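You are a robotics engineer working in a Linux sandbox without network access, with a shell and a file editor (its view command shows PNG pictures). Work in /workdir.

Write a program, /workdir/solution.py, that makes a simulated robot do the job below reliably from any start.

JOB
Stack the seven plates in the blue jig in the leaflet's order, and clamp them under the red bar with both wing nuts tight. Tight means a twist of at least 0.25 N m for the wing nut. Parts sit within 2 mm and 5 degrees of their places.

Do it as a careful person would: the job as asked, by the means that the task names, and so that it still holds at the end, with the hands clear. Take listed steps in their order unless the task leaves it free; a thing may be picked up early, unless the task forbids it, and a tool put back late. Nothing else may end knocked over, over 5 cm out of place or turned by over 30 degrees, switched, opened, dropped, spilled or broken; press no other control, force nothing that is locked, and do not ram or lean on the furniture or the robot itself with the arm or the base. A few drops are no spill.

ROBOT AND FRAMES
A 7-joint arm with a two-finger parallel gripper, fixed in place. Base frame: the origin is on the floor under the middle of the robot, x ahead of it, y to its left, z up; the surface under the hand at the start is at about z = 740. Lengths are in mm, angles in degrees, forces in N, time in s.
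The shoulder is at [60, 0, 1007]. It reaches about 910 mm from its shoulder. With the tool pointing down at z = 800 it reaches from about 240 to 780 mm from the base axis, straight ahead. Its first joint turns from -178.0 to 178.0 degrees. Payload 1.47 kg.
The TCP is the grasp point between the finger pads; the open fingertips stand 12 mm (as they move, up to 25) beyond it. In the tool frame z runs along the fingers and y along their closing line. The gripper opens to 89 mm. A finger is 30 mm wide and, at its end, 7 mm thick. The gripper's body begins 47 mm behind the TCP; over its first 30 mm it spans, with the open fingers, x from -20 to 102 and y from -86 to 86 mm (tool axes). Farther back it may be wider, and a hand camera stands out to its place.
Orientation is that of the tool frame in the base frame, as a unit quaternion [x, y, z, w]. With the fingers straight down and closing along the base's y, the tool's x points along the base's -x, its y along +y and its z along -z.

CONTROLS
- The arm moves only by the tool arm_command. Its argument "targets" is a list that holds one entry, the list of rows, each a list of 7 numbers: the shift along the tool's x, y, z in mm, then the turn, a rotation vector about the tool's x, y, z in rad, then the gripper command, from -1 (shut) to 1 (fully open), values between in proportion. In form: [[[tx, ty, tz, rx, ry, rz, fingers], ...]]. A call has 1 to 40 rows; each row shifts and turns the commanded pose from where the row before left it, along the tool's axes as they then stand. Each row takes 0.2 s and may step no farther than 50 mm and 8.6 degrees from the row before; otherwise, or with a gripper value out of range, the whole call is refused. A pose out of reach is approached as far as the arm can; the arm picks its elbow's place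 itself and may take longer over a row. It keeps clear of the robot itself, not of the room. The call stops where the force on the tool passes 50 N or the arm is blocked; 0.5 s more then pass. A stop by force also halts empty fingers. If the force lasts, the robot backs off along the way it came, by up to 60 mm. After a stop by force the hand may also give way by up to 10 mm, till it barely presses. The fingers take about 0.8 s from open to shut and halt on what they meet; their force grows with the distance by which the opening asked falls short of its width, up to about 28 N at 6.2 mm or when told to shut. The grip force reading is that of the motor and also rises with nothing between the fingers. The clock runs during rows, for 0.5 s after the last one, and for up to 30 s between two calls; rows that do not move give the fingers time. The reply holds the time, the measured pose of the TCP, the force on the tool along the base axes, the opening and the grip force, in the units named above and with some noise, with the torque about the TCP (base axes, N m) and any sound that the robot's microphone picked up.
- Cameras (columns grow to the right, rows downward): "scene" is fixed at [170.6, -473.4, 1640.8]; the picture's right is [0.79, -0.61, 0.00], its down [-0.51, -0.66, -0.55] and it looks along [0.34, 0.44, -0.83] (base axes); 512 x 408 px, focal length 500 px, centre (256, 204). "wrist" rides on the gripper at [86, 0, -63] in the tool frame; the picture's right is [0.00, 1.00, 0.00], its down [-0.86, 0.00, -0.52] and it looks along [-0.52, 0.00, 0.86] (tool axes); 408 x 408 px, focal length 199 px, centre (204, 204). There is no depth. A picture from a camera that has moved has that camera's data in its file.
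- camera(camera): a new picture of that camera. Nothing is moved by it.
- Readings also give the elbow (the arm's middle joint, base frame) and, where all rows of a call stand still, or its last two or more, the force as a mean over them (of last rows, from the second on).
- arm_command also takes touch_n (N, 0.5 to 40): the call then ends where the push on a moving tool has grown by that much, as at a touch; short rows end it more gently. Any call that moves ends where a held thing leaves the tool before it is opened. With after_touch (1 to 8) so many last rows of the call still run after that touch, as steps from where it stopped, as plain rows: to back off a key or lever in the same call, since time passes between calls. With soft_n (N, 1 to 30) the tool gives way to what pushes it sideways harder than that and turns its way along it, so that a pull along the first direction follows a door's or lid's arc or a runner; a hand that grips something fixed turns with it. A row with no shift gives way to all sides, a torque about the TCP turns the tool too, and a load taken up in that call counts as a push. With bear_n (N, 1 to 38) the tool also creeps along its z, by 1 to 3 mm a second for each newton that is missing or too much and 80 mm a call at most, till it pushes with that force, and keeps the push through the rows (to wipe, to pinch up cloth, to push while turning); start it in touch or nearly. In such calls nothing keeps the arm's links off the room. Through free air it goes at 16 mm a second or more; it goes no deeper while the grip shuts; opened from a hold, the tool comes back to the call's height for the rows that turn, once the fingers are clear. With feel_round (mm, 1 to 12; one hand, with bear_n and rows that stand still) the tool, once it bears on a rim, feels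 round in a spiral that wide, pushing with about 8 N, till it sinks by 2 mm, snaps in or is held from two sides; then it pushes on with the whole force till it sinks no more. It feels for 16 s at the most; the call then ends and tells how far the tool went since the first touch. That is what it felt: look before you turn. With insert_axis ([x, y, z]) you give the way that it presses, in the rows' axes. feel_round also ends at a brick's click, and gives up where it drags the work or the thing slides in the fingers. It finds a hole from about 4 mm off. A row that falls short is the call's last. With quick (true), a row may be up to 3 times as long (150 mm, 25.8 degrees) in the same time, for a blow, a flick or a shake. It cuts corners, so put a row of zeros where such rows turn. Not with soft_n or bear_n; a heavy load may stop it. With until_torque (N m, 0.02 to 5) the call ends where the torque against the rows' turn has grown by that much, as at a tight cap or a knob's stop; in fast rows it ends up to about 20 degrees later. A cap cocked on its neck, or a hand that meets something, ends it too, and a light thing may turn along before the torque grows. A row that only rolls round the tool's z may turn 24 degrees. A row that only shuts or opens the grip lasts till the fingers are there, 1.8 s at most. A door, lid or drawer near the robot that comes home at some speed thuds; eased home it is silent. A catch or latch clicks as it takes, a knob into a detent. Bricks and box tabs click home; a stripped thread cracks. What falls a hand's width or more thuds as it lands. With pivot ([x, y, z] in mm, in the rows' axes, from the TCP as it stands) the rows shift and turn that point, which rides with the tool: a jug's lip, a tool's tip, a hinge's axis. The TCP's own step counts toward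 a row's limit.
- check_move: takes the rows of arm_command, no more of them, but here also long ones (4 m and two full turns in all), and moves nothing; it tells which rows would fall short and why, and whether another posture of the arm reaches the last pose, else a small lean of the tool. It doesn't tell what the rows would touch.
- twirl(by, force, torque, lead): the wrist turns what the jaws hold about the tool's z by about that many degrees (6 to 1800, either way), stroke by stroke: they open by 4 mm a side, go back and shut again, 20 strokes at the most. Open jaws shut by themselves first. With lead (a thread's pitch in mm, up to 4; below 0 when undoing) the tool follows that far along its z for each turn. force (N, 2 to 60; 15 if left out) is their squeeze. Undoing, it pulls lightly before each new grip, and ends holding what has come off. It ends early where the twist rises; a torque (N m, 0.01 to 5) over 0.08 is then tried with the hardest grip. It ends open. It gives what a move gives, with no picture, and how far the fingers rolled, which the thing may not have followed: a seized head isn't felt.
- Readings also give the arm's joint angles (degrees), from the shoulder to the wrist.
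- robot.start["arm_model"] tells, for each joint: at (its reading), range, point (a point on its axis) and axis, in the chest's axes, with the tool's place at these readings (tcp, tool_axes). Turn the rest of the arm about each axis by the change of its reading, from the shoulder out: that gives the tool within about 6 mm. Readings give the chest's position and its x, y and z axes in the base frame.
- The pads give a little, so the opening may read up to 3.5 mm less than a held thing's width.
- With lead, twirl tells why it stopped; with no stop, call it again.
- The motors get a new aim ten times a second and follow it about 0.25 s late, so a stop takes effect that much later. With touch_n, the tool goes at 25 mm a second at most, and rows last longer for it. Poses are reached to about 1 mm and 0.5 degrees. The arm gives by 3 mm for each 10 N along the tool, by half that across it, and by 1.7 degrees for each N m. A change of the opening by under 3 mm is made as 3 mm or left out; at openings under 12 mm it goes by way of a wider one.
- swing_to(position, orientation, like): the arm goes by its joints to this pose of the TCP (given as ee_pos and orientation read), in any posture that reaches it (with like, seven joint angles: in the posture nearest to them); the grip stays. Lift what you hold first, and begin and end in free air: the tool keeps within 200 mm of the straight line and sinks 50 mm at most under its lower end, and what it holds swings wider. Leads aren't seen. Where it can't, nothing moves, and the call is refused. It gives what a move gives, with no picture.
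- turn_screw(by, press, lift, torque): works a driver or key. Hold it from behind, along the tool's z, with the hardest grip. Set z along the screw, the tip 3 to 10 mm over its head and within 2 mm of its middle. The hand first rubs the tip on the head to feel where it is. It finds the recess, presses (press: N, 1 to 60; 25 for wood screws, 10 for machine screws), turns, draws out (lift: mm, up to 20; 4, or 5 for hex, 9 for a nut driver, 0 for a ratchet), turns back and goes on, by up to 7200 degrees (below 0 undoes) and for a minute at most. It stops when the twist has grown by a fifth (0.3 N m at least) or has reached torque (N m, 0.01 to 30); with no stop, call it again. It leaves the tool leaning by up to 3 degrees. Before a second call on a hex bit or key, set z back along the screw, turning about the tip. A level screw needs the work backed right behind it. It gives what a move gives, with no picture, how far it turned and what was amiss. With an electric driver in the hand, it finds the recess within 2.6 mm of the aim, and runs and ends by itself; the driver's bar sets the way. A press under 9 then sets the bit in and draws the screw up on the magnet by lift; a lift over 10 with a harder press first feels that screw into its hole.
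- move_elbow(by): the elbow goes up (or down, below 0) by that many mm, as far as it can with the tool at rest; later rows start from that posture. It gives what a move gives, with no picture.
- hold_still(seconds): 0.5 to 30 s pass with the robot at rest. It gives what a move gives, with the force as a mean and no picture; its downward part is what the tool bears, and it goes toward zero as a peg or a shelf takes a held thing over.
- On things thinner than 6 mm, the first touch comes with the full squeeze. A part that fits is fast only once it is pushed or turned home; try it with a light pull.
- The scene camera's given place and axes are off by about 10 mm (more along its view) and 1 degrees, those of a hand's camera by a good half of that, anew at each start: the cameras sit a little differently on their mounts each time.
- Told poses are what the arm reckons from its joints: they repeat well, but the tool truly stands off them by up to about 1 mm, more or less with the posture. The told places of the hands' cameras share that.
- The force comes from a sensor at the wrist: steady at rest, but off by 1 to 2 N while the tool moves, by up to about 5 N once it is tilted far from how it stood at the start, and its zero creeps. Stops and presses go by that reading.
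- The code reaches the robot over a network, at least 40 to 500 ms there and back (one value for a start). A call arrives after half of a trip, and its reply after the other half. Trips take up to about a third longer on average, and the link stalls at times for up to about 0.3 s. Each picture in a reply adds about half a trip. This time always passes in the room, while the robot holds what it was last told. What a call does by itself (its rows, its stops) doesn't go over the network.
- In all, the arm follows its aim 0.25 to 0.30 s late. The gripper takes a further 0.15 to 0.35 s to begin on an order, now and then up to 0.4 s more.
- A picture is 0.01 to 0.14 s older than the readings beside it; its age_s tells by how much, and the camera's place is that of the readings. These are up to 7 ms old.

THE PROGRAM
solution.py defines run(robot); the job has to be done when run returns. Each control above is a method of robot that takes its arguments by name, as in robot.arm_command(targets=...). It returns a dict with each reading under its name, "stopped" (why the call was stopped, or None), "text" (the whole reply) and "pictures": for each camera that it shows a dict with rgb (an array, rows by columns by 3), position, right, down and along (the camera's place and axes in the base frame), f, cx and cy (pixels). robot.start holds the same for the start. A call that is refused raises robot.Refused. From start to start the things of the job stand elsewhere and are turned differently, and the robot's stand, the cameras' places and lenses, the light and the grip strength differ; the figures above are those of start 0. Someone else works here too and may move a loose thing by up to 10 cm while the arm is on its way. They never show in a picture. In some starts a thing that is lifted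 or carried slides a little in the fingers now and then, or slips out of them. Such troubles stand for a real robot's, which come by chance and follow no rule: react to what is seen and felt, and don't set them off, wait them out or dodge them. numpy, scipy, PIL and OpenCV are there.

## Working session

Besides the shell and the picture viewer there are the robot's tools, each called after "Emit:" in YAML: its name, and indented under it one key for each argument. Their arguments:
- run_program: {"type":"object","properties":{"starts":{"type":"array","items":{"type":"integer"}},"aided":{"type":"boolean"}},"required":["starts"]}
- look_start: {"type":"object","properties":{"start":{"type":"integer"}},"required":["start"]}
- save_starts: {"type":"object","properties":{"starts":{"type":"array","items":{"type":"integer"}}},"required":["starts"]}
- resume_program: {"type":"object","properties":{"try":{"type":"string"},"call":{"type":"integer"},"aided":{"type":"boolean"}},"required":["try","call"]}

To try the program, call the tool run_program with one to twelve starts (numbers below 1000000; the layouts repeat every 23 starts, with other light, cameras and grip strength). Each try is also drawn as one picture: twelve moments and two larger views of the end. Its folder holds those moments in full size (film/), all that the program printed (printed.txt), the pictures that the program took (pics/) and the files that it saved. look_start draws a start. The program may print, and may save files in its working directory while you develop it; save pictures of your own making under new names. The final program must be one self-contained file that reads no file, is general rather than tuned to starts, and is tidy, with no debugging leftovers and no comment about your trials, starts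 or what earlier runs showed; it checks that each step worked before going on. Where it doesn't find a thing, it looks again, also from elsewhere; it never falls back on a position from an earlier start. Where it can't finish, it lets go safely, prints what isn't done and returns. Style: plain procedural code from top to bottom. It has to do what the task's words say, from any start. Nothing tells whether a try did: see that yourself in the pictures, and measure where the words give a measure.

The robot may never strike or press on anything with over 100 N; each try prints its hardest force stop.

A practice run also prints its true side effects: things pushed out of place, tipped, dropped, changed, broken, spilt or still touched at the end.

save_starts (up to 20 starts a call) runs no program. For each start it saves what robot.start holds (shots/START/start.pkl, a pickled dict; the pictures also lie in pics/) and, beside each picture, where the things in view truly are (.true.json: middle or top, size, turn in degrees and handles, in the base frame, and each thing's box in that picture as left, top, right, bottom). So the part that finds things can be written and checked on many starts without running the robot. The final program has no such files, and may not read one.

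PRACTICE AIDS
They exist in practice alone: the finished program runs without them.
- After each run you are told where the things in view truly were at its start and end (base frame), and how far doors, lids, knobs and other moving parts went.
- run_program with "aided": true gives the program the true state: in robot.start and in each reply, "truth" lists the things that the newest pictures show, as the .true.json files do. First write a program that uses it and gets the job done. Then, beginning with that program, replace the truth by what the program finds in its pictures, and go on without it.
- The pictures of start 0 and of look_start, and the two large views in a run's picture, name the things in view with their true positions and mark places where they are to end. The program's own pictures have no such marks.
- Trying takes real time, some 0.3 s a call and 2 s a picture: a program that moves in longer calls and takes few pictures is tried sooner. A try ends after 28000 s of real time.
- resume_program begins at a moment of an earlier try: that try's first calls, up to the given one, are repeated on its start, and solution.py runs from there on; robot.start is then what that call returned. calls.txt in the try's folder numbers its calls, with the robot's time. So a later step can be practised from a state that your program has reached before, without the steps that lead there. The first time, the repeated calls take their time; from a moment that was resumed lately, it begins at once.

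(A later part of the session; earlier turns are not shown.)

View /workdir/v/a.png

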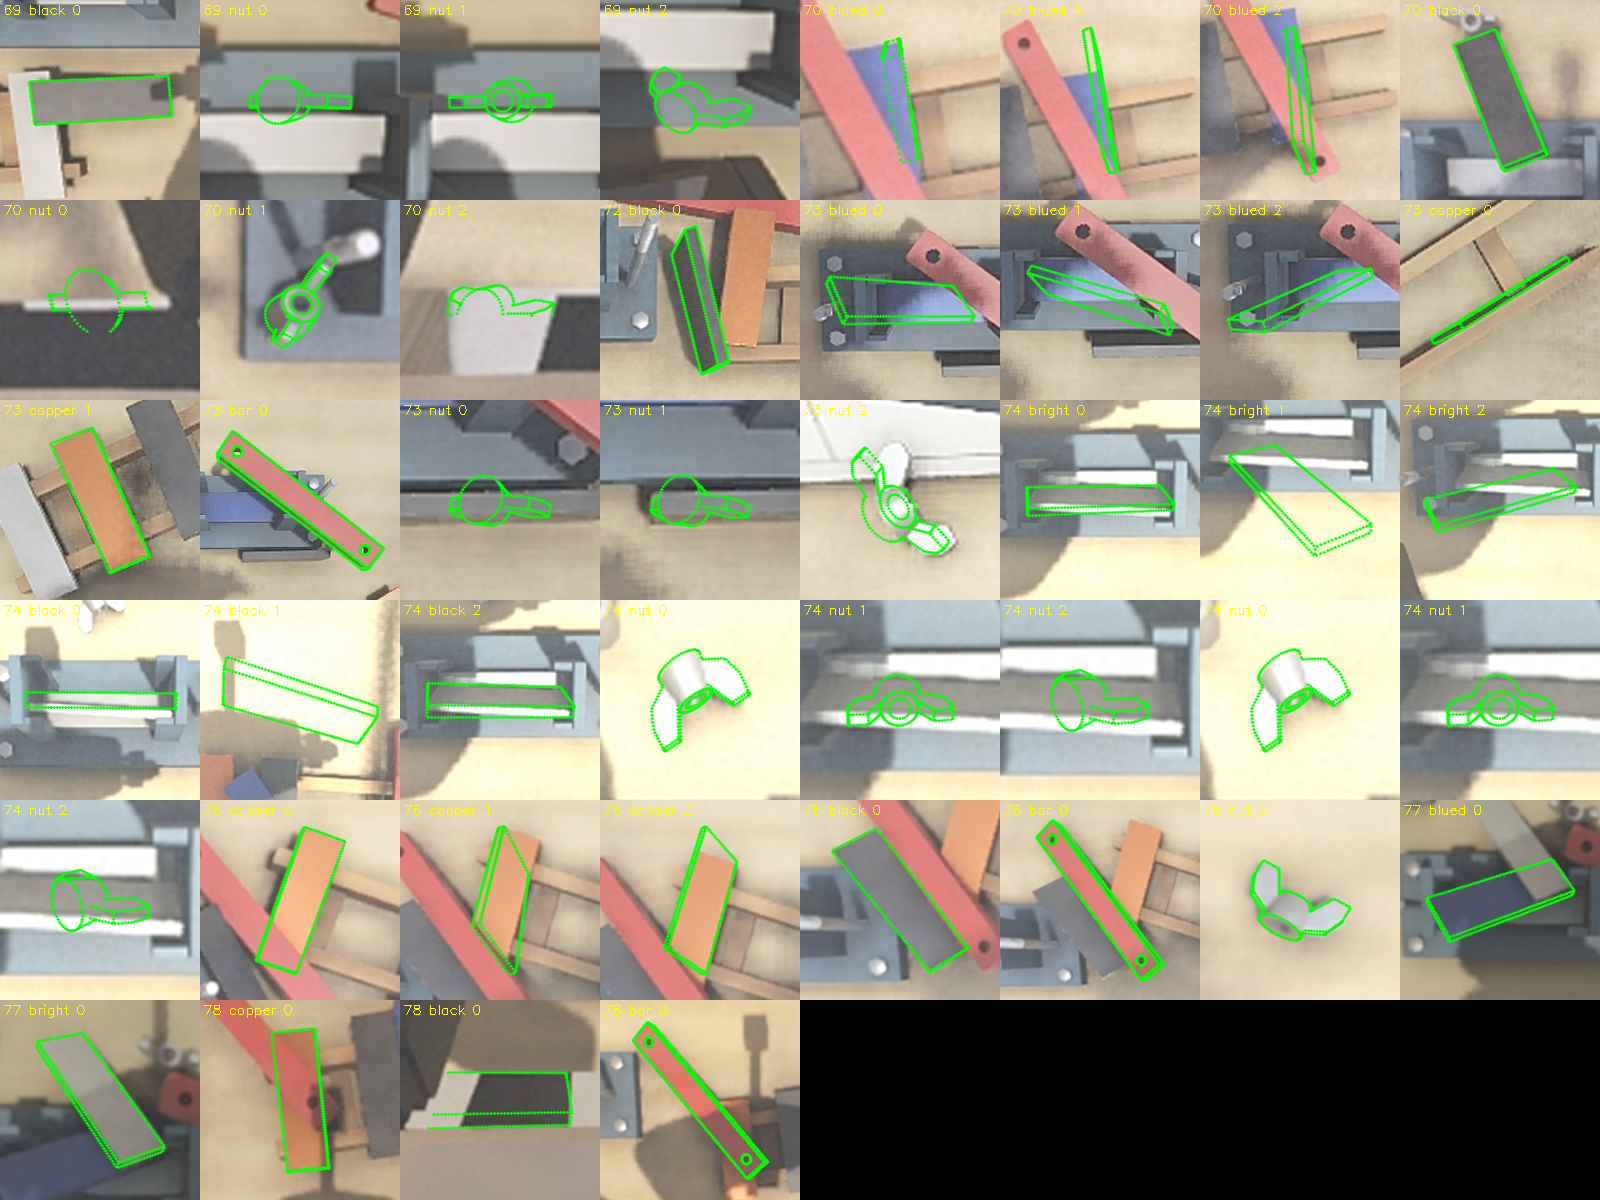

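```bash
cd /workdir; ls; wc -l src/*; cat mk.sh; cat src/a_geo.py
```

```text
ba0.py
ba1.py
ba2.py
ba3.py
common.py
ef.py
exp_lib.py
lf.py
lg.sh
log.txt
m2.py
m3.py
mk.sh
mont.py
nz.py
pics
prog.py
r2.py
raw.sh
reach.py
runs
shots
solution.py
src
st1.py
st2.py
start0
sub.py
t1.py
t2.py
t20.py
t21.py
t22.py
t23.py
t24.py
t25.py
t26.py
t27.py
t28.py
t3.py
t4.py
t5.py
t6.py
t7.py
t8.py
tl.py
v
zoom.py
  185 src/a_geo.py
  147 src/b_edge.py
  170 src/c_find.py
  161 src/d_move.py
   68 src/e_scene.py
   74 src/e_tumbled.py
  140 src/f_pick.py
   49 src/g_stack.py
   91 src/h_nut.py
   78 src/i_run.py
   48 src/zdebug.py
 1211 total
#!/bin/bash
cd /workdir; cat src/[a-y]_*.py > prog.py
if [ "$1" = final ]; then cp prog.py solution.py; elif [ -n "$1" ]; then cat prog.py src/zdebug.py > solution.py; fi
"""Stack seven plates in the jig, lay the red bar on them and tighten both wing nuts.

Lengths are in mm and angles in degrees. A pose is a 4 x 4 matrix in the base frame. The frame
of a part lies in the middle of its underside, with x along its length.
"""
from contextlib import suppress
from functools import cache
from itertools import product
from types import SimpleNamespace

import cv2
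import numpy as np
from scipy.spatial import ConvexHull
from scipy.spatial.transform import Rotation

TABLE = 740.0
SHOULDER = np.array([60.0, 0.0, 1007.0])
REST_HEIGHT = 14.0
ANVIL_HEIGHT = 24.0
WALL_HEIGHT = 64.4
CLAMP_HEIGHT = 76.0
STUD_HEIGHT = 92.7
STUD_OFFSET = 76.0
LEAFLET_ORDER = ["black", "copper", "bright", "blued", "bright", "copper", "black"]

# Colours as log(R/G) and log(B/G), counted from the table top's colour.
COLOURS = {"table": (0, 0), "shade": (0.08, 0.03), "wood": (0.2, -0.13), "copper": (0.36, -0.22),
           "red": (0.5, 0.19), "grey": (-0.1, 0.26), "slate": (-0.33, 0.47), "blue": (-0.33, 0.72)}
CELL = 2.0
MAP = np.stack(np.meshgrid(np.arange(290, 960, CELL), np.arange(-640, 580, CELL), [TABLE],
                           indexing="ij"), -1)[:, :, 0]

now = SimpleNamespace()


class Setback(Exception):
    """A step did not work."""


# ---------------------------------------------------------------- geometry

def frame(place=(0, 0, 0), yaw=0.0, pitch=0.0, roll=0.0):
    pose = np.eye(4)
    pose[:3, :3] = Rotation.from_euler("ZYX", [yaw, pitch, roll], degrees=True).as_matrix()
    pose[:3, 3] = place
    return pose


def nudge(change):
    """The pose, or poses, that a shift (mm) and a rotation vector (rad) stand for."""
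    pose = np.tile(np.eye(4), (*change.shape[:-1], 1, 1))
    pose[..., :3, :3] = Rotation.from_rotvec(change[..., 3:]).as_matrix()
    pose[..., :3, 3] = change[..., :3]
    return pose


def carry(pose, points):
    return np.asarray(points) @ pose[:3, :3].T + pose[:3, 3]


def yaw_of(pose):
    return np.degrees(np.arctan2(-pose[0, 1], pose[1, 1]))


def tilt_of(pose):
    return np.degrees(np.arccos(min(1.0, abs(pose[2, 2]))))


def level(pose, height):
    """The pose, laid flat at a height."""
    return frame([*pose[:2, 3], height], yaw_of(pose))


def apart(one, other):
    return np.linalg.norm(one[:2, 3] - other[:2, 3])


def wrap(angle, period):
    return (angle + period / 2) % period - period / 2


def box(xs, ys, zs):
    return np.array(list(product(xs, ys, zs)), float)


def ring(x, radius, z):
    angle = np.linspace(0, 2 * np.pi, 24, endpoint=False)
    return np.c_[x + radius * np.cos(angle), radius * np.sin(angle), np.full(24, z)]


def model(solids, holes=(), step=2.0):
    """Points along the edges of convex solids and round holes, with the faces that meet there."""
    faces, rows = [], []
    for corners in solids:
        hull = ConvexHull(corners)
        normal = hull.equations[:, :3]
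        faces.append(np.unique(hull.equations.round(5), axis=0))
        for i, k in product(range(len(normal)), range(3)):
            j = hull.neighbors[i, k]
            if j > i and normal[i] @ normal[j] < 0.9999:
                a, b = corners[np.delete(hull.simplices[i], k)]
                length = np.linalg.norm(b - a)
                count = max(1, round(length / step))
                rows += [[a + (b - a) * (n + 0.5) / count, (b - a) / length, normal[i], normal[j]]
                         for n in range(count)]
    for hole in holes:
        for point in ring(*hole):
            out = (point - [hole[0], 0, hole[2]]) / hole[1]
            rows.append([point, [-out[1], out[0], 0], [0, 0, 1], -out])
    point, along, face_a, face_b = np.array(rows).transpose(1, 0, 2)
    return SimpleNamespace(faces=faces, corners=np.vstack(solids), point=point, along=along,
                           face_a=face_a, face_b=face_b)


def jig_model():
    solids = [box((-97.9, 97.9), (-42, 42), (0, 13.5)),
              box((-50, 50), (-13, 13), (12, ANVIL_HEIGHT))]
    for end in (1, -1):
        solids.append(np.r_[box((end * 50.4, end * 59.9), (-22.2, 22.2), (12, 58)),
                            box((end * 52.3, end * 59.9), (-22.2, 22.2), [WALL_HEIGHT])])
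        solids.append(np.r_[ring(end * STUD_OFFSET, 3.8, 12),
                            ring(end * STUD_OFFSET, 3.8, STUD_HEIGHT - 2),
                            ring(end * STUD_OFFSET, 3.0, STUD_HEIGHT)])
        for side in (1, -1):
            solids.append(np.r_[
                box((end * 39.3, end * 59.9), (side * 16.4, side * 22.2), (12, 58)),
                box((end * 39.3, end * 59.9), (side * 18.3, side * 22.2), [WALL_HEIGHT])])
    return model(solids, step=3.0)


def nut_model():
    profile = [(7, 2), (17.5, 7.4), (20.4, 14.2), (20.4, 21.2), (12.8, 21.2), (7, 11)]
    wings = [np.array([(end * x, y, z) for x, z in profile for y in (-2.3, 2.3)])
             for end in (1, -1)]
    return model([np.r_[ring(0, 9.6, 0), ring(0, 7.5, 13)], *wings], [(0, 4.4, 13)], step=1.2)


def slab_model(length, width, height, holes=()):
    return model([box((-length / 2, length / 2), (-width / 2, width / 2), (0, height))], holes)


def kind(name, colours, length, width, height, proof=0.55, shape=None):
    """A kind of part; proof is how much of its outline a picture has to bear out."""
    return SimpleNamespace(name=name, colours=colours, length=length, width=width, height=height,
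                           proof=proof, shape=shape or slab_model(length, width, height))


KINDS = {
    "black": kind("black plate", ["grey"], 100, 32, 9, 0.36),
    "bright": kind("bright plate", ["grey"], 100, 32, 5),
    "copper": kind("copper plate", ["copper"], 100, 32, 4),
    "blued": kind("blued plate", ["blue"], 100, 32, 6),
    "bar": kind("red bar", ["red"], 180, 24, 10, 0.55,
                slab_model(180, 24, 10, [(STUD_OFFSET, 4.6, 10), (-STUD_OFFSET, 4.6, 10)])),
    "nut": kind("wing nut", ["grey"], 42, 19, 21, 0.3, nut_model()),
}
JIG = jig_model()
LEAFLET = model([np.r_[box((0, 195), (-220, 220), [0]), box([130], (-220, 220), [268])]], step=500)
RAIL = model([box((-6, 6), (-32, 32), (0, REST_HEIGHT))], step=500)
JIG_ROOM = model([box((-98, 98), (-42, 42), (0, 14)), box((39, 82), (-22, 22), (0, 94)),
                  box((-82, -39), (-22, 22), (0, 94))], step=500)


def tip_of(opening):
    """How far the fingertips stand beyond the TCP."""
    return np.interp(opening, [0, 20, 32, 49, 67, 89], [24.7, 25.5, 25.3, 23.4, 20.0, 12.7])


def finger(opening, side):
    """Corners round one finger and its links, in the tool frame."""
    inner, tip = opening / 2, tip_of(opening)
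    return np.r_[box((-13, 13), (inner, inner + 7), [tip]),
                 box((-16, 16), (inner, inner + 13), [tip - 20]),
                 box((-18, 18), (inner, inner + 40), [-47])] * [1, side, 1]


@cache
def hand(opening):
    """Points on the fingers, the gripper's body, the camera and the wrist, in the tool frame."""
    side = min(86, opening / 2 + 42)
    return model([finger(opening, 1), finger(opening, -1),
                  box((-20, 20), (-side, side), (-77, -47)),
                  box((20, 104), (-24, 24), (-100, -47)),
                  box((-50, 50), (-70, 70), (-170, -77))], step=9).point
```

```bash
cd /workdir; cat src/b_edge.py src/c_find.py
```

```text
# ---------------------------------------------------------------- fitting models to pictures

def eye_of(picture):
    eye = np.eye(4)
    eye[:3] = np.c_[picture["right"], picture["down"], picture["along"], picture["position"]]
    return eye


def digest(picture, tool, opening):
    """A wrist picture with its edge maps, its colours and the mask of what the hand leaves free."""
    rgb = picture["rgb"].astype(np.float32)
    view = SimpleNamespace(rgb=rgb, eye=eye_of(picture), tool=tool, f=picture["f"],
                           centre=np.array([picture["cx"], picture["cy"]]) - 0.5)
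    grey = rgb.mean(2)
    view.bands = np.dstack([grey, rgb[..., 0] - rgb[..., 1], rgb[..., 2] - rgb[..., 1]])
    smooth = cv2.GaussianBlur(view.bands, (0, 0), 0.7)
    gx, gy = (cv2.Sobel(smooth, -1, *way, scale=0.125) for way in ((1, 0), (0, 1)))
    xx, xy, yy = (gx * gx).sum(2), (gx * gy).sum(2), (gy * gy).sum(2)
    view.faint = 1.5 * np.sqrt(np.median(xx + yy)) + 0.008 * cv2.blur(grey, (7, 7))
    view.grain = np.dstack([xx - yy, 2 * xy]) / (xx + yy + view.faint ** 2)[..., None]
    light = np.log(np.maximum(cv2.GaussianBlur(rgb, (0, 0), 0.6) - 0.6 * np.percentile(grey, 2), 8))
    view.tint = np.dstack([light[..., 0] - light[..., 1], light[..., 2] - light[..., 1],
                           light.mean(2)])
    view.free = np.zeros(grey.shape, np.uint8)
    view.free[2:int(0.9 * len(grey)), 2:-2] = 1
    for side in (1, -1):
        outline = project(view, carry(tool, finger(opening + 1, side)))
        cv2.fillConvexPoly(view.free, cv2.convexHull(outline.round().astype(np.int32)), 0)
    return view


def in_camera(view, points):
    eye = view.eye @ now.mount
    return (points - eye[:3, 3]) @ eye[:3, :3]


def project(view, points):
    local = in_camera(view, points)
    return local[..., :2] / np.maximum(local[..., 2:], 1) * view.f + view.centre


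def sample(image, pixels, how=cv2.INTER_LINEAR):
    """Values of an image at an N x M array of pixel places."""
    return cv2.remap(image, pixels.astype(np.float32), None, how)


def outline_of(shape, pose, view):
    """The edge points that a view shows: their model places, pixels and normals in the picture."""
    eye = carry(np.linalg.inv(pose), (view.eye @ now.mount)[:3, 3])
    facing_a = ((eye - shape.point) * shape.face_a).sum(1) > 0
    facing_b = ((eye - shape.point) * shape.face_b).sum(1) > 0
    sharp = (shape.face_a * shape.face_b).sum(1) < 0.85
    shown = (facing_a != facing_b) | (facing_a & sharp)
    point, along = shape.point[shown], shape.along[shown]
    pixel = project(view, carry(pose, point))
    shown = sample(view.free, pixel[None], cv2.INTER_NEAREST)[0] > 0
    for planes in shape.faces:
        start = planes[:, :3] @ eye + planes[:, 3] + 0.1
        fall = (eye - point) @ planes[:, :3].T + 1e-9
        enter = np.where(fall > 0, start / fall, 0).max(1)
        leave = np.where(fall < 0, start / fall, 1).min(1)
        shown &= enter >= np.minimum(leave, 1)
    way = (project(view, carry(pose, point + along)) - pixel)[shown]
    normal = way[:, ::-1] * [-1, 1] / (np.linalg.norm(way, axis=1, keepdims=True) + 1e-9)
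    return point[shown], pixel[shown], normal


def agreement(grain, pixels, normal):
    """From -1 to 1: how well the picture's edges at N x M pixels run the way of N normals."""
    twice = np.c_[normal[:, 0] ** 2 - normal[:, 1] ** 2, 2 * normal[:, 0] * normal[:, 1]]
    return (sample(grain, pixels) * twice[:, None]).sum(2)


def support(shape, pose, view):
    """From 0 to 1: how well the picture bears out the outline, both along and across a model."""
    point, pixel, normal = outline_of(shape, pose, view)
    if len(point) <= 20:
        return 0.0
    score = agreement(view.grain, pixel[:, None], normal)[:, 0]
    length = np.diff(project(view, carry(pose, [[0, 0, 0], [1, 0, 0]])), axis=0)[0]
    sides = np.abs(normal @ length) < 0.7 * np.linalg.norm(length)
    return np.sqrt(np.prod([max(0, score[part].sum()) / (part.sum() + 1) for part in (sides, ~sides)]))


def scan(shape, poses, views, span, step=1.0):
    """Tries each pose at all shifts up to span along its own axes, and returns the best."""
    steps = [np.arange(-round(s / step), round(s / step) + 1) * step for s in span]
    shifts = np.stack(np.meshgrid(*steps), -1).reshape(-1, 3)
    scores = np.zeros((len(poses), len(shifts)))
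    for (pose, score), view in product(zip(poses, scores), views):
        point, _, normal = outline_of(shape, pose, view)
        if len(point) > 20:
            some = slice(None, None, 1 + len(point) // 200)
            moved = carry(pose, point[some])[:, None] + shifts @ pose[:3, :3].T
            agreed = agreement(view.grain, project(view, moved), normal[some])
            score += agreed.mean(0) * np.sqrt(len(point))
    i, k = np.unravel_index(scores.argmax(), scores.shape)
    return poses[i] @ frame(shifts[k])


def nearest_edges(view, pixel, normal, reach):
    """For each outline point, the distance to a strong edge near it and that edge's weight."""
    steps = np.arange(-reach - 1, reach + 1.01, 0.5)
    line = pixel[:, None] + steps[:, None] * normal[:, None]
    aside = (normal[:, ::-1] * [-1, 1])[:, None]
    profile = sum(sample(view.bands, line + k * aside, cv2.INTER_CUBIC) for k in (-1, 0, 1)) / 3
    slope = np.linalg.norm(profile[:, 2:] - profile[:, :-2], axis=2)
    left, middle, right, steps = slope[:, :-2], slope[:, 1:-1], slope[:, 2:], steps[2:-2]
    strength = middle ** 2 / (middle ** 2 + 4 * sample(view.faint, pixel[:, None]) ** 2)
    strength *= (middle >= left) & (middle >= right)
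    pick = np.arange(len(pixel)), (strength * np.exp(-(steps / reach) ** 2)).argmax(1)
    part = 0.25 * (left - right) / np.minimum(left - 2 * middle + right, -1e-6)
    return steps[pick[1]] + part[pick].clip(-0.25, 0.25), strength[pick]


def fit(shape, pose, views, leeway, mount_leeway=(1e-4,) * 6, reaches=(3, 3, 2, 2, 2, 1.5)):
    """Draws a pose, and if asked the camera's mount, onto the edges in the views.

    A leeway tells how far the guess may be off: three shifts and three turns, in its own axes.
    """
    prior = 1 / (np.r_[leeway, mount_leeway] * np.tile([1, 1, 1, *np.radians([1, 1, 1])], 2)) ** 2
    guess, mount, change = pose, now.mount, np.zeros(12)
    for reach in reaches:
        rows, gaps, weights = [np.zeros((0, 12))], [[]], [[]]
        for view in views:
            point, pixel, normal = outline_of(shape, pose, view)
            if len(point) > 20:
                gap, weight = nearest_edges(view, pixel, normal, reach)
                local = in_camera(view, carry(pose, point))
                depth = local[:, 2:]
                pull = np.c_[normal, -(normal * local[:, :2] / depth).sum(1)] * view.f / depth
                own = pull @ (view.eye @ now.mount)[:3, :3].T @ pose[:3, :3]
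                rows.append(np.c_[own, np.cross(point, own), -pull, np.cross(pull, local)])
                gaps.append(gap)
                weights.append(weight)
        rows, gaps, weights = np.vstack(rows), np.hstack(gaps), np.hstack(weights)
        step = np.zeros(12)
        for _ in range(4):
            trust = weights / (1 + ((gaps - rows @ step) / (0.3 * reach)) ** 2)
            step = np.linalg.solve((rows.T * trust) @ rows + np.diag(prior),
                                   (rows.T * trust) @ gaps - prior * change)
        change += step
        pose = guess @ nudge(change[:6])
        now.mount = mount @ nudge(change[6:])
    return pose


# ---------------------------------------------------------------- finding things on the table

def learn_table(views):
    """Takes the colour of the table top as the reference for all other colours."""
    middle = MAP[40:260:4, 110:530:4]
    tints = []
    for view in views:
        pixels = project(view, middle)
        tints.append(sample(view.tint, pixels)[sample(view.free, pixels, cv2.INTER_NEAREST) > 0])
    now.table_tint = np.median(np.vstack(tints), 0)


def colour_of(tint):
    """The place in COLOURS of the nearest colour."""
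    richness = np.clip((now.table_tint[0] - now.table_tint[1]) / 0.39, 0.6, 1.5)
    own = (tint - now.table_tint)[..., None, :2] / richness
    return ((own - list(COLOURS.values())) ** 2).sum(-1).argmin(-1)


def shows(view, colours):
    """The mask of the pixels that have one of these colours."""
    wanted = [list(COLOURS).index(name) for name in colours]
    return np.isin(colour_of(view.tint), wanted).astype(np.float32)


def plan_of(views, masks, height):
    """A plan of the table at a height: the share of the views whose masks are on there."""
    hits, looks = np.zeros((2, *MAP.shape[:2]), np.float32)
    for view, mask in zip(views, masks):
        pixels = project(view, MAP + [0, 0, height])
        free = sample(cv2.erode(view.free, np.ones((9, 9))), pixels, cv2.INTER_NEAREST)
        weight = free * np.linalg.norm(MAP - view.eye[:3, 3], axis=2) ** -2 * 1e5
        hits += weight * sample(mask, pixels)
        looks += weight
    return hits / (looks + 0.01)


def colour_map(views, colours, height):
    return plan_of(views, [shows(view, colours) for view in views], height)


def patches(plan, inside, around, yaws, count, spacing):
    """The best poses for a patch whose inside is on in the plan and whose surround is off.

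    Both are rectangles (x from, x to, y from, y to) in the patch's frame.
    """
    half = int(np.hypot(*np.abs(around).reshape(2, 2).max(1)) / CELL) + 1
    grid = np.mgrid[-half:half + 1, -half:half + 1] * CELL
    best, best_yaw = np.full(plan.shape, -1.0), np.zeros(plan.shape)
    for yaw in yaws:
        x, y = np.tensordot(frame(yaw=-yaw)[:2, :2], grid, 1)
        core, whole = ((x >= r[0]) & (x <= r[1]) & (y >= r[2]) & (y <= r[3])
                       for r in (inside, around))
        kernel = core / core.sum() - 1.7 * (whole & ~core) / (whole & ~core).sum()
        score = cv2.filter2D(plan, -1, kernel.astype(np.float32), borderType=cv2.BORDER_REPLICATE)
        best_yaw[score > best] = yaw
        best = np.maximum(best, score)
    found = []
    while len(found) < count and best.max() > 0.06:
        cell = np.unravel_index(best.argmax(), best.shape)
        found.append(frame(MAP[cell], best_yaw[cell]))
        best[np.linalg.norm(MAP - MAP[cell], axis=2) < spacing] = -1
    return found


def best_views(shape, pose, views, count):
    """The views that show most of a thing, and from nearest."""
    shown = [len(outline_of(shape, pose, view)[0]) for view in views]
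    worth = [n / np.linalg.norm(view.eye[:3, 3] - pose[:3, 3]) for n, view in zip(shown, views)]
    return [views[i] for i in np.argsort(worth)[::-1][:count] if shown[i] > max(20, 0.6 * max(shown))]


def find_jig(views):
    plan = colour_map(views, ["grey", "slate", "blue"], 13) + colour_map(views, ["slate"], 13)
    best, top = None, 0.3
    for guess in patches(plan, (-98, 98, -42, 42), (-114, 114, -58, 58), range(0, 180, 5), 3, 80):
        for view in best_views(JIG, guess, views, 2):
            pose = scan(JIG, [guess @ frame(yaw=a) for a in range(-4, 5, 2)], [view], (14, 14, 0))
            pose = fit(JIG, pose, [view], (5, 5, 5, 1, 1, 3))
            if support(JIG, pose, view) > top:
                best, top = level(pose, TABLE), support(JIG, pose, view)
    return best


def find_leaflet(views):
    """The middle of the leaflet's foot, with x pointing to its back."""
    plan = colour_map(views, ["grey", "slate", "blue", "red"], 0)
    plan[MAP[..., 0] < now.jig[0, 3] + 50] = 0
    found = patches(plan, (0, 24, -210, 210), (-24, 24, -240, 240), range(-40, 41, 2), 1, 100)
    return found[0] if found else frame([now.jig[0, 3] + 150, now.jig[1, 3], TABLE])


def face_tint(part, pose, view):
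    """The colour of a slab's top face."""
    spots = box(np.linspace(-0.35, 0.35, 15) * part.length, (-7, 0, 7), [part.height])
    return np.median(sample(view.tint, project(view, carry(pose, spots))[None])[0], 0)


def lying(part, guess, views, heights=(0, REST_HEIGHT)):
    """Fits a part that lies flat near the guess, on the table or on a rest."""
    turns = range(0, 180, 8) if part is KINDS["nut"] else range(-6, 7, 2)
    poses = [level(guess, TABLE + height) @ frame(yaw=turn) for height in heights for turn in turns]
    pose = scan(part.shape, poses, views, (9, 9, 0))
    return fit(part.shape, pose, views, (3, 3, 0.1, 0.1, 0.1, 5))


def covers(pose, xs, ys, points):
    """Whether points lie over a rectangle in a pose's frame."""
    local = carry(np.linalg.inv(pose), points)
    return ((local[..., 0] > xs[0]) & (local[..., 0] < xs[1])
            & (local[..., 1] > ys[0]) & (local[..., 1] < ys[1]))


def find_shapes(part, colours, views, count, heights, others=()):
    """The poses of all flat-lying things of a part's shape that show one of these colours."""
    length, width = part.length / 2, part.width / 2
    taken = covers(now.jig, (-100, 100), (-45, 45), MAP)
    taken |= covers(now.leaflet, (-2, 400), (-230, 230), MAP)
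    for name, pose in others:
        taken |= covers(pose, np.array([-0.55, 0.55]) * KINDS[name].length, (-20, 20), MAP)
    found = []
    for colour in colours:
        plan = np.sqrt(colour_map(views, [colour], 16)) * ~taken
        if part is KINDS["nut"]:
            guesses = patches(plan, (-12, 12, -12, 12), (-30, 30, -30, 30), [0], 6 * count, 30)
        else:
            guesses = patches(plan, (-length, length, -width, width),
                              (-length - 10, length + 10, -width - 10, width + 10),
                              range(0, 180, 5), 2 * count + 2, 35)
        for guess in guesses:
            near = best_views(part.shape, guess, views, 3)
            if near:
                pose = lying(part, guess, near, heights)
                found.append((np.mean(sorted(support(part.shape, pose, v) for v in near)[-2:]), pose))
    kept = []
    for score, pose in sorted(found, key=lambda entry: -entry[0]):
        middle = carry(pose, box(np.linspace(-0.8, 0.8, 9) * length, [0], [0]))
        if score > part.proof and not any(
                covers(other, (-length, length), (-width - 6, width + 6), middle).any()
                for other in kept):
            kept.append(pose)
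    return kept


def find_parts(views):
    """All loose parts that the views show, each with its kind and pose."""
    names, plate = list(COLOURS), KINDS["bright"]
    parts, greys = [], []
    for pose in find_shapes(plate, ["grey", "copper", "blue"], views, 4, (0, 4, 14, 18)):
        tints = np.array([face_tint(plate, pose, view)
                          for view in best_views(plate.shape, pose, views, 8)])
        colours = [names[i] for i in colour_of(tints)]
        if "copper" in colours or "wood" in colours:
            parts.append(("copper", pose))
        elif "blue" in colours:
            parts.append(("blued", pose))
        elif "grey" in colours:
            greys.append((np.median(tints[:, 2]) - now.table_tint[2], pose))
    greys.sort(key=lambda entry: entry[0])
    blacks = now.todo.count("black")
    if len(greys) != blacks + now.todo.count("bright"):
        blacks = sum(shade < -0.4 for shade, _ in greys)
    parts += [("black" if i < blacks else "bright", pose) for i, (_, pose) in enumerate(greys)]
    parts = [(name, lying(KINDS[name], pose, best_views(plate.shape, pose, views, 3)))
             for name, pose in parts]
    parts += [("bar", pose) for pose in find_shapes(KINDS["bar"], ["red"], views, 1, (0, 14))[:1]]
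    parts += [("nut", pose) for pose in find_shapes(KINDS["nut"], ["grey"], views, 2, [0], parts)[:2]]
    return [SimpleNamespace(name=name, pose=pose) for name, pose in parts]
```

```bash
cd /workdir; cat src/d_move.py src/e_scene.py src/e_tumbled.py
```

```text
# ---------------------------------------------------------------- moving the arm

def downward(place, yaw, lean=0.0):
    """A tool pose with the fingers down; a lean points them toward the camera's side."""
    return frame(place, yaw, 180 + lean)


def raised(pose, by):
    return frame([0, 0, by]) @ pose


def bearing(pose):
    return np.degrees(np.arctan2(pose[1, 3], pose[0, 3] - SHOULDER[0]))


def wrist_turn(pose):
    """Where a tool pose lies in the last joint's range, from 0 to 360."""
    return (bearing(pose) - yaw_of(pose)) % 360


def overreach(pose):
    """By how much a tool pose is too far for the arm; below 0 where it is within reach."""
    arm = carry(pose, [0, 0, -246.8]) - SHOULDER
    along = arm @ pose[:3, 2]
    return np.hypot(along, np.linalg.norm(arm - along * pose[:3, 2]) - 76) - 636


def drawn_in(pose):
    """The pose, moved toward the robot as far as is needed to reach it."""
    while overreach(pose) > 0 and pose[0, 3] > 200:
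        pose = frame(carry(frame(yaw=bearing(pose)), [-3, 0, 0])) @ pose
    return pose


def way(start, goal, step=40.0, turn=8.0):
    """Poses along a straight line, turning the way that the last joint allows."""
    spin = (bearing(goal) - wrist_turn(goal)) - (bearing(start) - wrist_turn(start))
    rest = Rotation.from_matrix((frame(yaw=spin) @ start)[:3, :3].T @ goal[:3, :3]).as_rotvec()
    shift = goal[:3, 3] - start[:3, 3]
    count = 1 + int(max(np.linalg.norm(shift) / step,
                        (abs(spin) + np.degrees(np.linalg.norm(rest))) / turn))
    poses = []
    for share in np.arange(1, count + 1) / count:
        poses.append(frame(yaw=spin * share) @ start @ nudge(np.r_[0, 0, 0, rest * share]))
        poses[-1][:3, 3] = start[:3, 3] + shift * share
    return poses


def gaps(points, jig=JIG_ROOM, but=None):
    """For each point, the gap to the nearest known thing; below 0 inside one."""
    things = [(now.leaflet, LEAFLET), (now.jig, jig), (now.jig, now.stack)]
    things += [(rail, RAIL) for rail in now.rails]
    things += [(part.pose, KINDS[part.name].shape) for part in now.parts if part is not but]
    gap = points[..., 2] - TABLE + 4
    for pose, shape in things:
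        if pose is not None:
            local = carry(np.linalg.inv(pose), points)
            for planes in shape.faces:
                gap = np.minimum(gap, (local @ planes[:, :3].T + planes[:, 3]).max(-1))
    return gap


def note(reply):
    """Keeps a reply's readings, and tells whether the call ran to its end."""
    now.tool = np.eye(4)
    now.tool[:3] = np.c_[Rotation.from_quat(reply["orientation"]).as_matrix(), reply["ee_pos"]]
    now.opening, now.joints = reply["opening"], reply["joint angles"]
    now.force, now.torque = np.array(reply["contact_force"]), np.array(reply["ft_torque"])
    return not reply.get("stopped")


def follow(poses, **options):
    """Moves through poses, and tells whether the last one was reached without a stop."""
    rows = []
    for before, after in zip([now.tool, *poses], poses):
        step = np.linalg.inv(before) @ after
        rows.append([*step[:3, 3].tolist(), *Rotation.from_matrix(step[:3, :3]).as_rotvec().tolist(),
                     now.fingers])
    for i in range(0, len(rows), 40):
        reply = now.robot.arm_command(targets=[rows[i:i + 40]], **options)
        if not note(reply):
            return False
        if "out of reach" in reply["text"] and np.linalg.norm((now.tool - poses[-1])[:3, 3]) > 3:
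            raise Setback("the arm does not reach that far")
    return True


def move(*goals, step=40.0):
    """Moves through free air."""
    poses = [now.tool]
    for goal in goals:
        poses += way(poses[-1], goal, step)
    if not follow(poses[1:] + poses[-1:]):
        raise Setback("a move was cut short")


def settle(goal):
    """Comes down onto a pose in steps, each of which corrects what the arm missed before."""
    for above in (7, 2, 1, 0.5, 0, 0):
        move(raised(goal, above))
        miss = np.linalg.inv(goal) @ now.tool
        if above < 7 and apart(goal, now.tool) < 0.5 and abs(yaw_of(miss)) < 0.4:
            break


def feel(goal, force, step):
    """Moves slowly until a touch, and tells whether the goal was reached without one."""
    return follow(way(now.tool, goal, step), touch_n=force)


def unwind():
    """Swings the arm, high over the table, into the posture with the elbow up."""
    home = downward([450, now.tool[1, 3] / 2, 1070], -180)
    if now.tool[2, 3] < 1000:
        high = drawn_in(raised(now.tool, max(0, 900 - now.tool[2, 3])))
        with suppress(Setback):
            move(high, frame(home[:3, 3] - high[:3, 3]) @ high)
    note(now.robot.swing_to(position=home[:3, 3].tolist(),
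                            orientation=Rotation.from_matrix(home[:3, :3]).as_quat().tolist(),
                            like=[float(bearing(home)), -10, 0, 110, 0, 80, 0]))


def travel(goal):
    """Goes to a tool pose: up, over and down, on a way that clears the known things."""
    if abs(now.joints[2]) > 60:
        unwind()
    points = hand(round(now.opening))
    if now.load is not None:
        points = np.r_[points, carry(now.load.pose, KINDS[now.load.name].shape.point[::4])]
    best, widest = None, -np.inf
    for height, back in ((880, 0), (920, 0), (920, 50), (970, 50), (970, 120)):
        ends = [frame([-back, 0, max(0, height - pose[2, 3])]) @ pose for pose in (now.tool, goal)]
        across = [drawn_in(pose) for pose in [ends[0], *way(*ends)]]
        gap = gaps(np.vstack([carry(pose, points) for pose in across])).min()
        if gap > widest + 1:
            best, widest = across, gap
        if gap > 12:
            break
    move(*best, goal, step=46.0)


def grip(opening):
    fingers = float(np.clip(opening / 44.45 - 1, -1, 1))
    if fingers != now.fingers:
        now.fingers = fingers
        follow([now.tool])


def wait():
    """Lets the arm come to rest, so that the force is a steady mean."""
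    note(now.robot.hold_still(seconds=0.5))


def look():
    """Takes a wrist picture; the camera's place also gives a steadier pose of the tool."""
    picture = now.robot.camera(camera="wrist")["pictures"]["wrist"]
    now.offsets.append(np.linalg.inv(eye_of(picture)) @ now.tool)
    now.tool = eye_of(picture) @ np.mean(now.offsets, 0)
    return digest(picture, now.tool, now.opening)


# ---------------------------------------------------------------- getting to know the table

def sweep(turn):
    """Pictures of the whole table from above; each turn sees it from other places."""
    rows = [((470, 25), (590, 25)), ((450, 10), (540, 32)), ((480, 35), (610, 12))][turn % 3]
    across = [(280, 70, -140, -350), (290, 130, -40, -220, -400), (220, 20, -180, -380)][turn % 3]
    grip(89)
    views = []
    for (x, lean), ys in zip(rows, (across, across[::-1])):
        for y in ys:
            travel(drawn_in(downward([x, y, 950], -180, lean)))
            views.append(look())
    return views


def measure_jig():
    """Looks at the jig from all round, to fit both its pose and the camera's mount."""
    now.jig = frame(now.jig[:3, 3], 90 + wrap(yaw_of(now.jig) - 90, 180))
    views = []
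    for along, across, height, yaw in ((0, 0, 160, 45), (0, -10, 160, 0), (15, -10, 125, 0),
                                       (0, 45, 175, 90), (0, 25, 135, 90), (0, -10, 160, 135),
                                       (45, -10, 135, 180), (-30, -10, 135, 180),
                                       (0, 0, 165, 180), (0, 0, 120, 180)):
        travel(drawn_in(now.jig @ downward([along, across, height], yaw)))
        views.append(look())
    for _ in range(3):
        places = [scan(JIG, [now.jig], [view], (20, 20, 12), 2)[:3, 3] for view in views]
        now.jig = level(frame(np.mean(places, 0), yaw_of(now.jig)), TABLE)
        for reach in (12, 9, 6, 4, 3, 2):
            now.jig = level(fit(JIG, now.jig, views, (10, 10, 0.01, 0.01, 0.01, 4),
                                (6, 6, 10, 1, 1, 1), (reach,) * 3), TABLE)
    return min(support(JIG, now.jig, view) for view in views) > 0.4


def take_stock(views):
    """Finds the parts that are still to be fitted, and tells whether all are there."""
    now.leaflet = find_leaflet(views)
    now.parts = find_parts(views)
    for part in now.parts:
        if part.name != "nut" and abs(part.pose[2, 3] - TABLE - REST_HEIGHT) < 4:
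            now.rails += [part.pose @ frame([x, 0, -REST_HEIGHT]) for x in (-30, 30)]
    return sorted(part.name for part in now.parts) == sorted(now.todo)


def search(views=()):
    """Sweeps the table, again and from elsewhere, until all parts are found."""
    views = list(views)
    for turn in range(bool(views), 3):
        if views and take_stock(views):
            return
        views = views[-10:] + sweep(turn)
    take_stock(views)


def get_ready():
    unwind()
    for turn in range(3):
        now.mount = np.eye(4)
        views = sweep(turn)
        learn_table(views)
        now.jig = find_jig(views)
        if now.jig is not None:
            now.leaflet = find_leaflet(views)
            if measure_jig():
                return search(views)
    raise Setback("the jig was not found")


# ---------------------------------------------------------------- finding a part that has fallen

def unexplained(view, part):
    """A copy of a view without the known things; its mask shows where the part may be."""
    hidden, known = np.zeros((2, *view.free.shape), np.uint8)
    for pose, shape in [(now.jig, JIG)] + [(p.pose, KINDS[p.name].shape) for p in now.parts]:
        for pixel in outline_of(shape, pose, view)[1]:
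            cv2.circle(known, pixel.round().astype(int), 1, 1, -1)
    leaflet = project(view, carry(now.leaflet, LEAFLET.corners - [4, 0, 0])).clip(-9999, 9999)
    cv2.fillConvexPoly(hidden, cv2.convexHull(leaflet.astype(np.int32)), 1)
    grain = view.grain * ((known | hidden) == 0)[..., None]
    busy = cv2.dilate(cv2.blur(np.linalg.norm(grain, axis=2) * view.free, (3, 3)), np.ones((25, 25)))
    mask = cv2.blur(shows(view, part.colours), (3, 3)) * (busy > 0.55) * (hidden == 0)
    return SimpleNamespace(**{**vars(view), "grain": cv2.GaussianBlur(grain, (0, 0), 0.9),
                              "mask": mask})


def likeness(part, poses, views):
    """From 0 to 1, for many poses of a part's middle: how well edges and colour fit them."""
    shape = part.shape
    some = np.linspace(0, len(shape.point) - 1, 90).astype(int)
    point = shape.point[some] - [0, 0, part.height / 2]
    turn, place = poses[:, :3, :3], poses[:, None, :3, 3]
    points, along = (vectors @ turn.transpose(0, 2, 1) for vectors in (point, shape.along[some]))
    inner = 0.7 * points[:, ::3] + place
    lengthwise = np.abs(shape.along[some, 0]) > 0.7
    total, looks = np.zeros((2, len(poses)))
    for view in views:
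        seen = sample(view.free, project(view, place), cv2.INTER_NEAREST)[:, 0] > 0
        if seen.any():
            sight = (view.eye[:3, 3] - place[seen]) @ turn[seen] - point
            pixels = project(view, (points + place)[seen])
            shown = (sight * shape.face_a[some]).sum(2) * (sight * shape.face_b[some]).sum(2) < 0
            shown &= sample(view.free, pixels, cv2.INTER_NEAREST) > 0
            x, y = np.moveaxis(project(view, (points + along + place)[seen]) - pixels, 2, 0)
            grain = sample(view.grain, pixels)
            edge = (grain[..., 0] * (y * y - x * x) - grain[..., 1] * 2 * x * y) / (x * x + y * y)
            edge = np.prod([0.1 + np.maximum(0, (edge * on).sum(1)) / (on.sum(1) + 1)
                            for on in (shown & lengthwise, shown & ~lengthwise)], 0) ** 0.5
            colour = sample(view.mask, project(view, inner[seen])).mean(1)
            weight = shown.sum(1) * 1e3 / (sight[:, 0] ** 2).sum(1)
            total[seen] += weight * edge * (0.2 + colour)
            looks[seen] += weight
    room = (gaps(inner, JIG) > 0).mean(1) * (inner[..., 2] > TABLE).all(1)
    return total / (looks + 0.2) * room ** 4


def hunt(part, views, places):
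    """Shakes many random poses of a part, round these places, toward what the views show."""
    rng = np.random.default_rng(len(places))
    poses = np.tile(np.eye(4), (12000, 1, 1))
    poses[:, :3, 3] = rng.choice(places, len(poses)) + rng.normal(0, 3, (len(poses), 3))
    angles = rng.uniform(-180, 180, (len(poses), 3)) * [1, 0.15, 1]
    poses[:, :3, :3] = Rotation.from_euler("ZYX", angles, degrees=True).as_matrix()
    poses = poses[np.argsort(-likeness(part, poses, views))]
    reach = np.array([1, 1, 1, 3 / part.width, 2 / part.length, 2 / part.length])
    for count, size in zip(np.geomspace(400, 20, 30).astype(int), np.geomspace(5, 0.5, 30)):
        change = rng.normal(size=(10 * count, 6)) * (rng.random((10 * count, 6)) < 0.6)
        change[:count] = 0
        tries = poses[:count] @ nudge(change * reach * size).reshape(10, count, 4, 4)
        scores = likeness(part, tries.reshape(-1, 4, 4), views).reshape(10, count)
        poses = tries[scores.argmax(0), np.arange(count)][np.argsort(-scores.max(0))]
    now.top=scores.max()
    return poses[0] @ frame([0, 0, -part.height / 2])


def spots(views):
    """Points over the table that lie in the views' masks and in nothing known."""
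    found = []
    for height in range(4, 90, 8):
        points = (MAP + [0, 0, height])[plan_of(views, [view.mask for view in views], height) > 0.5]
        found.append(points[(gaps(points, JIG) > 2) & covers(now.jig, (-520, 520), (-260, 370), points)])
    return np.vstack(found)
```

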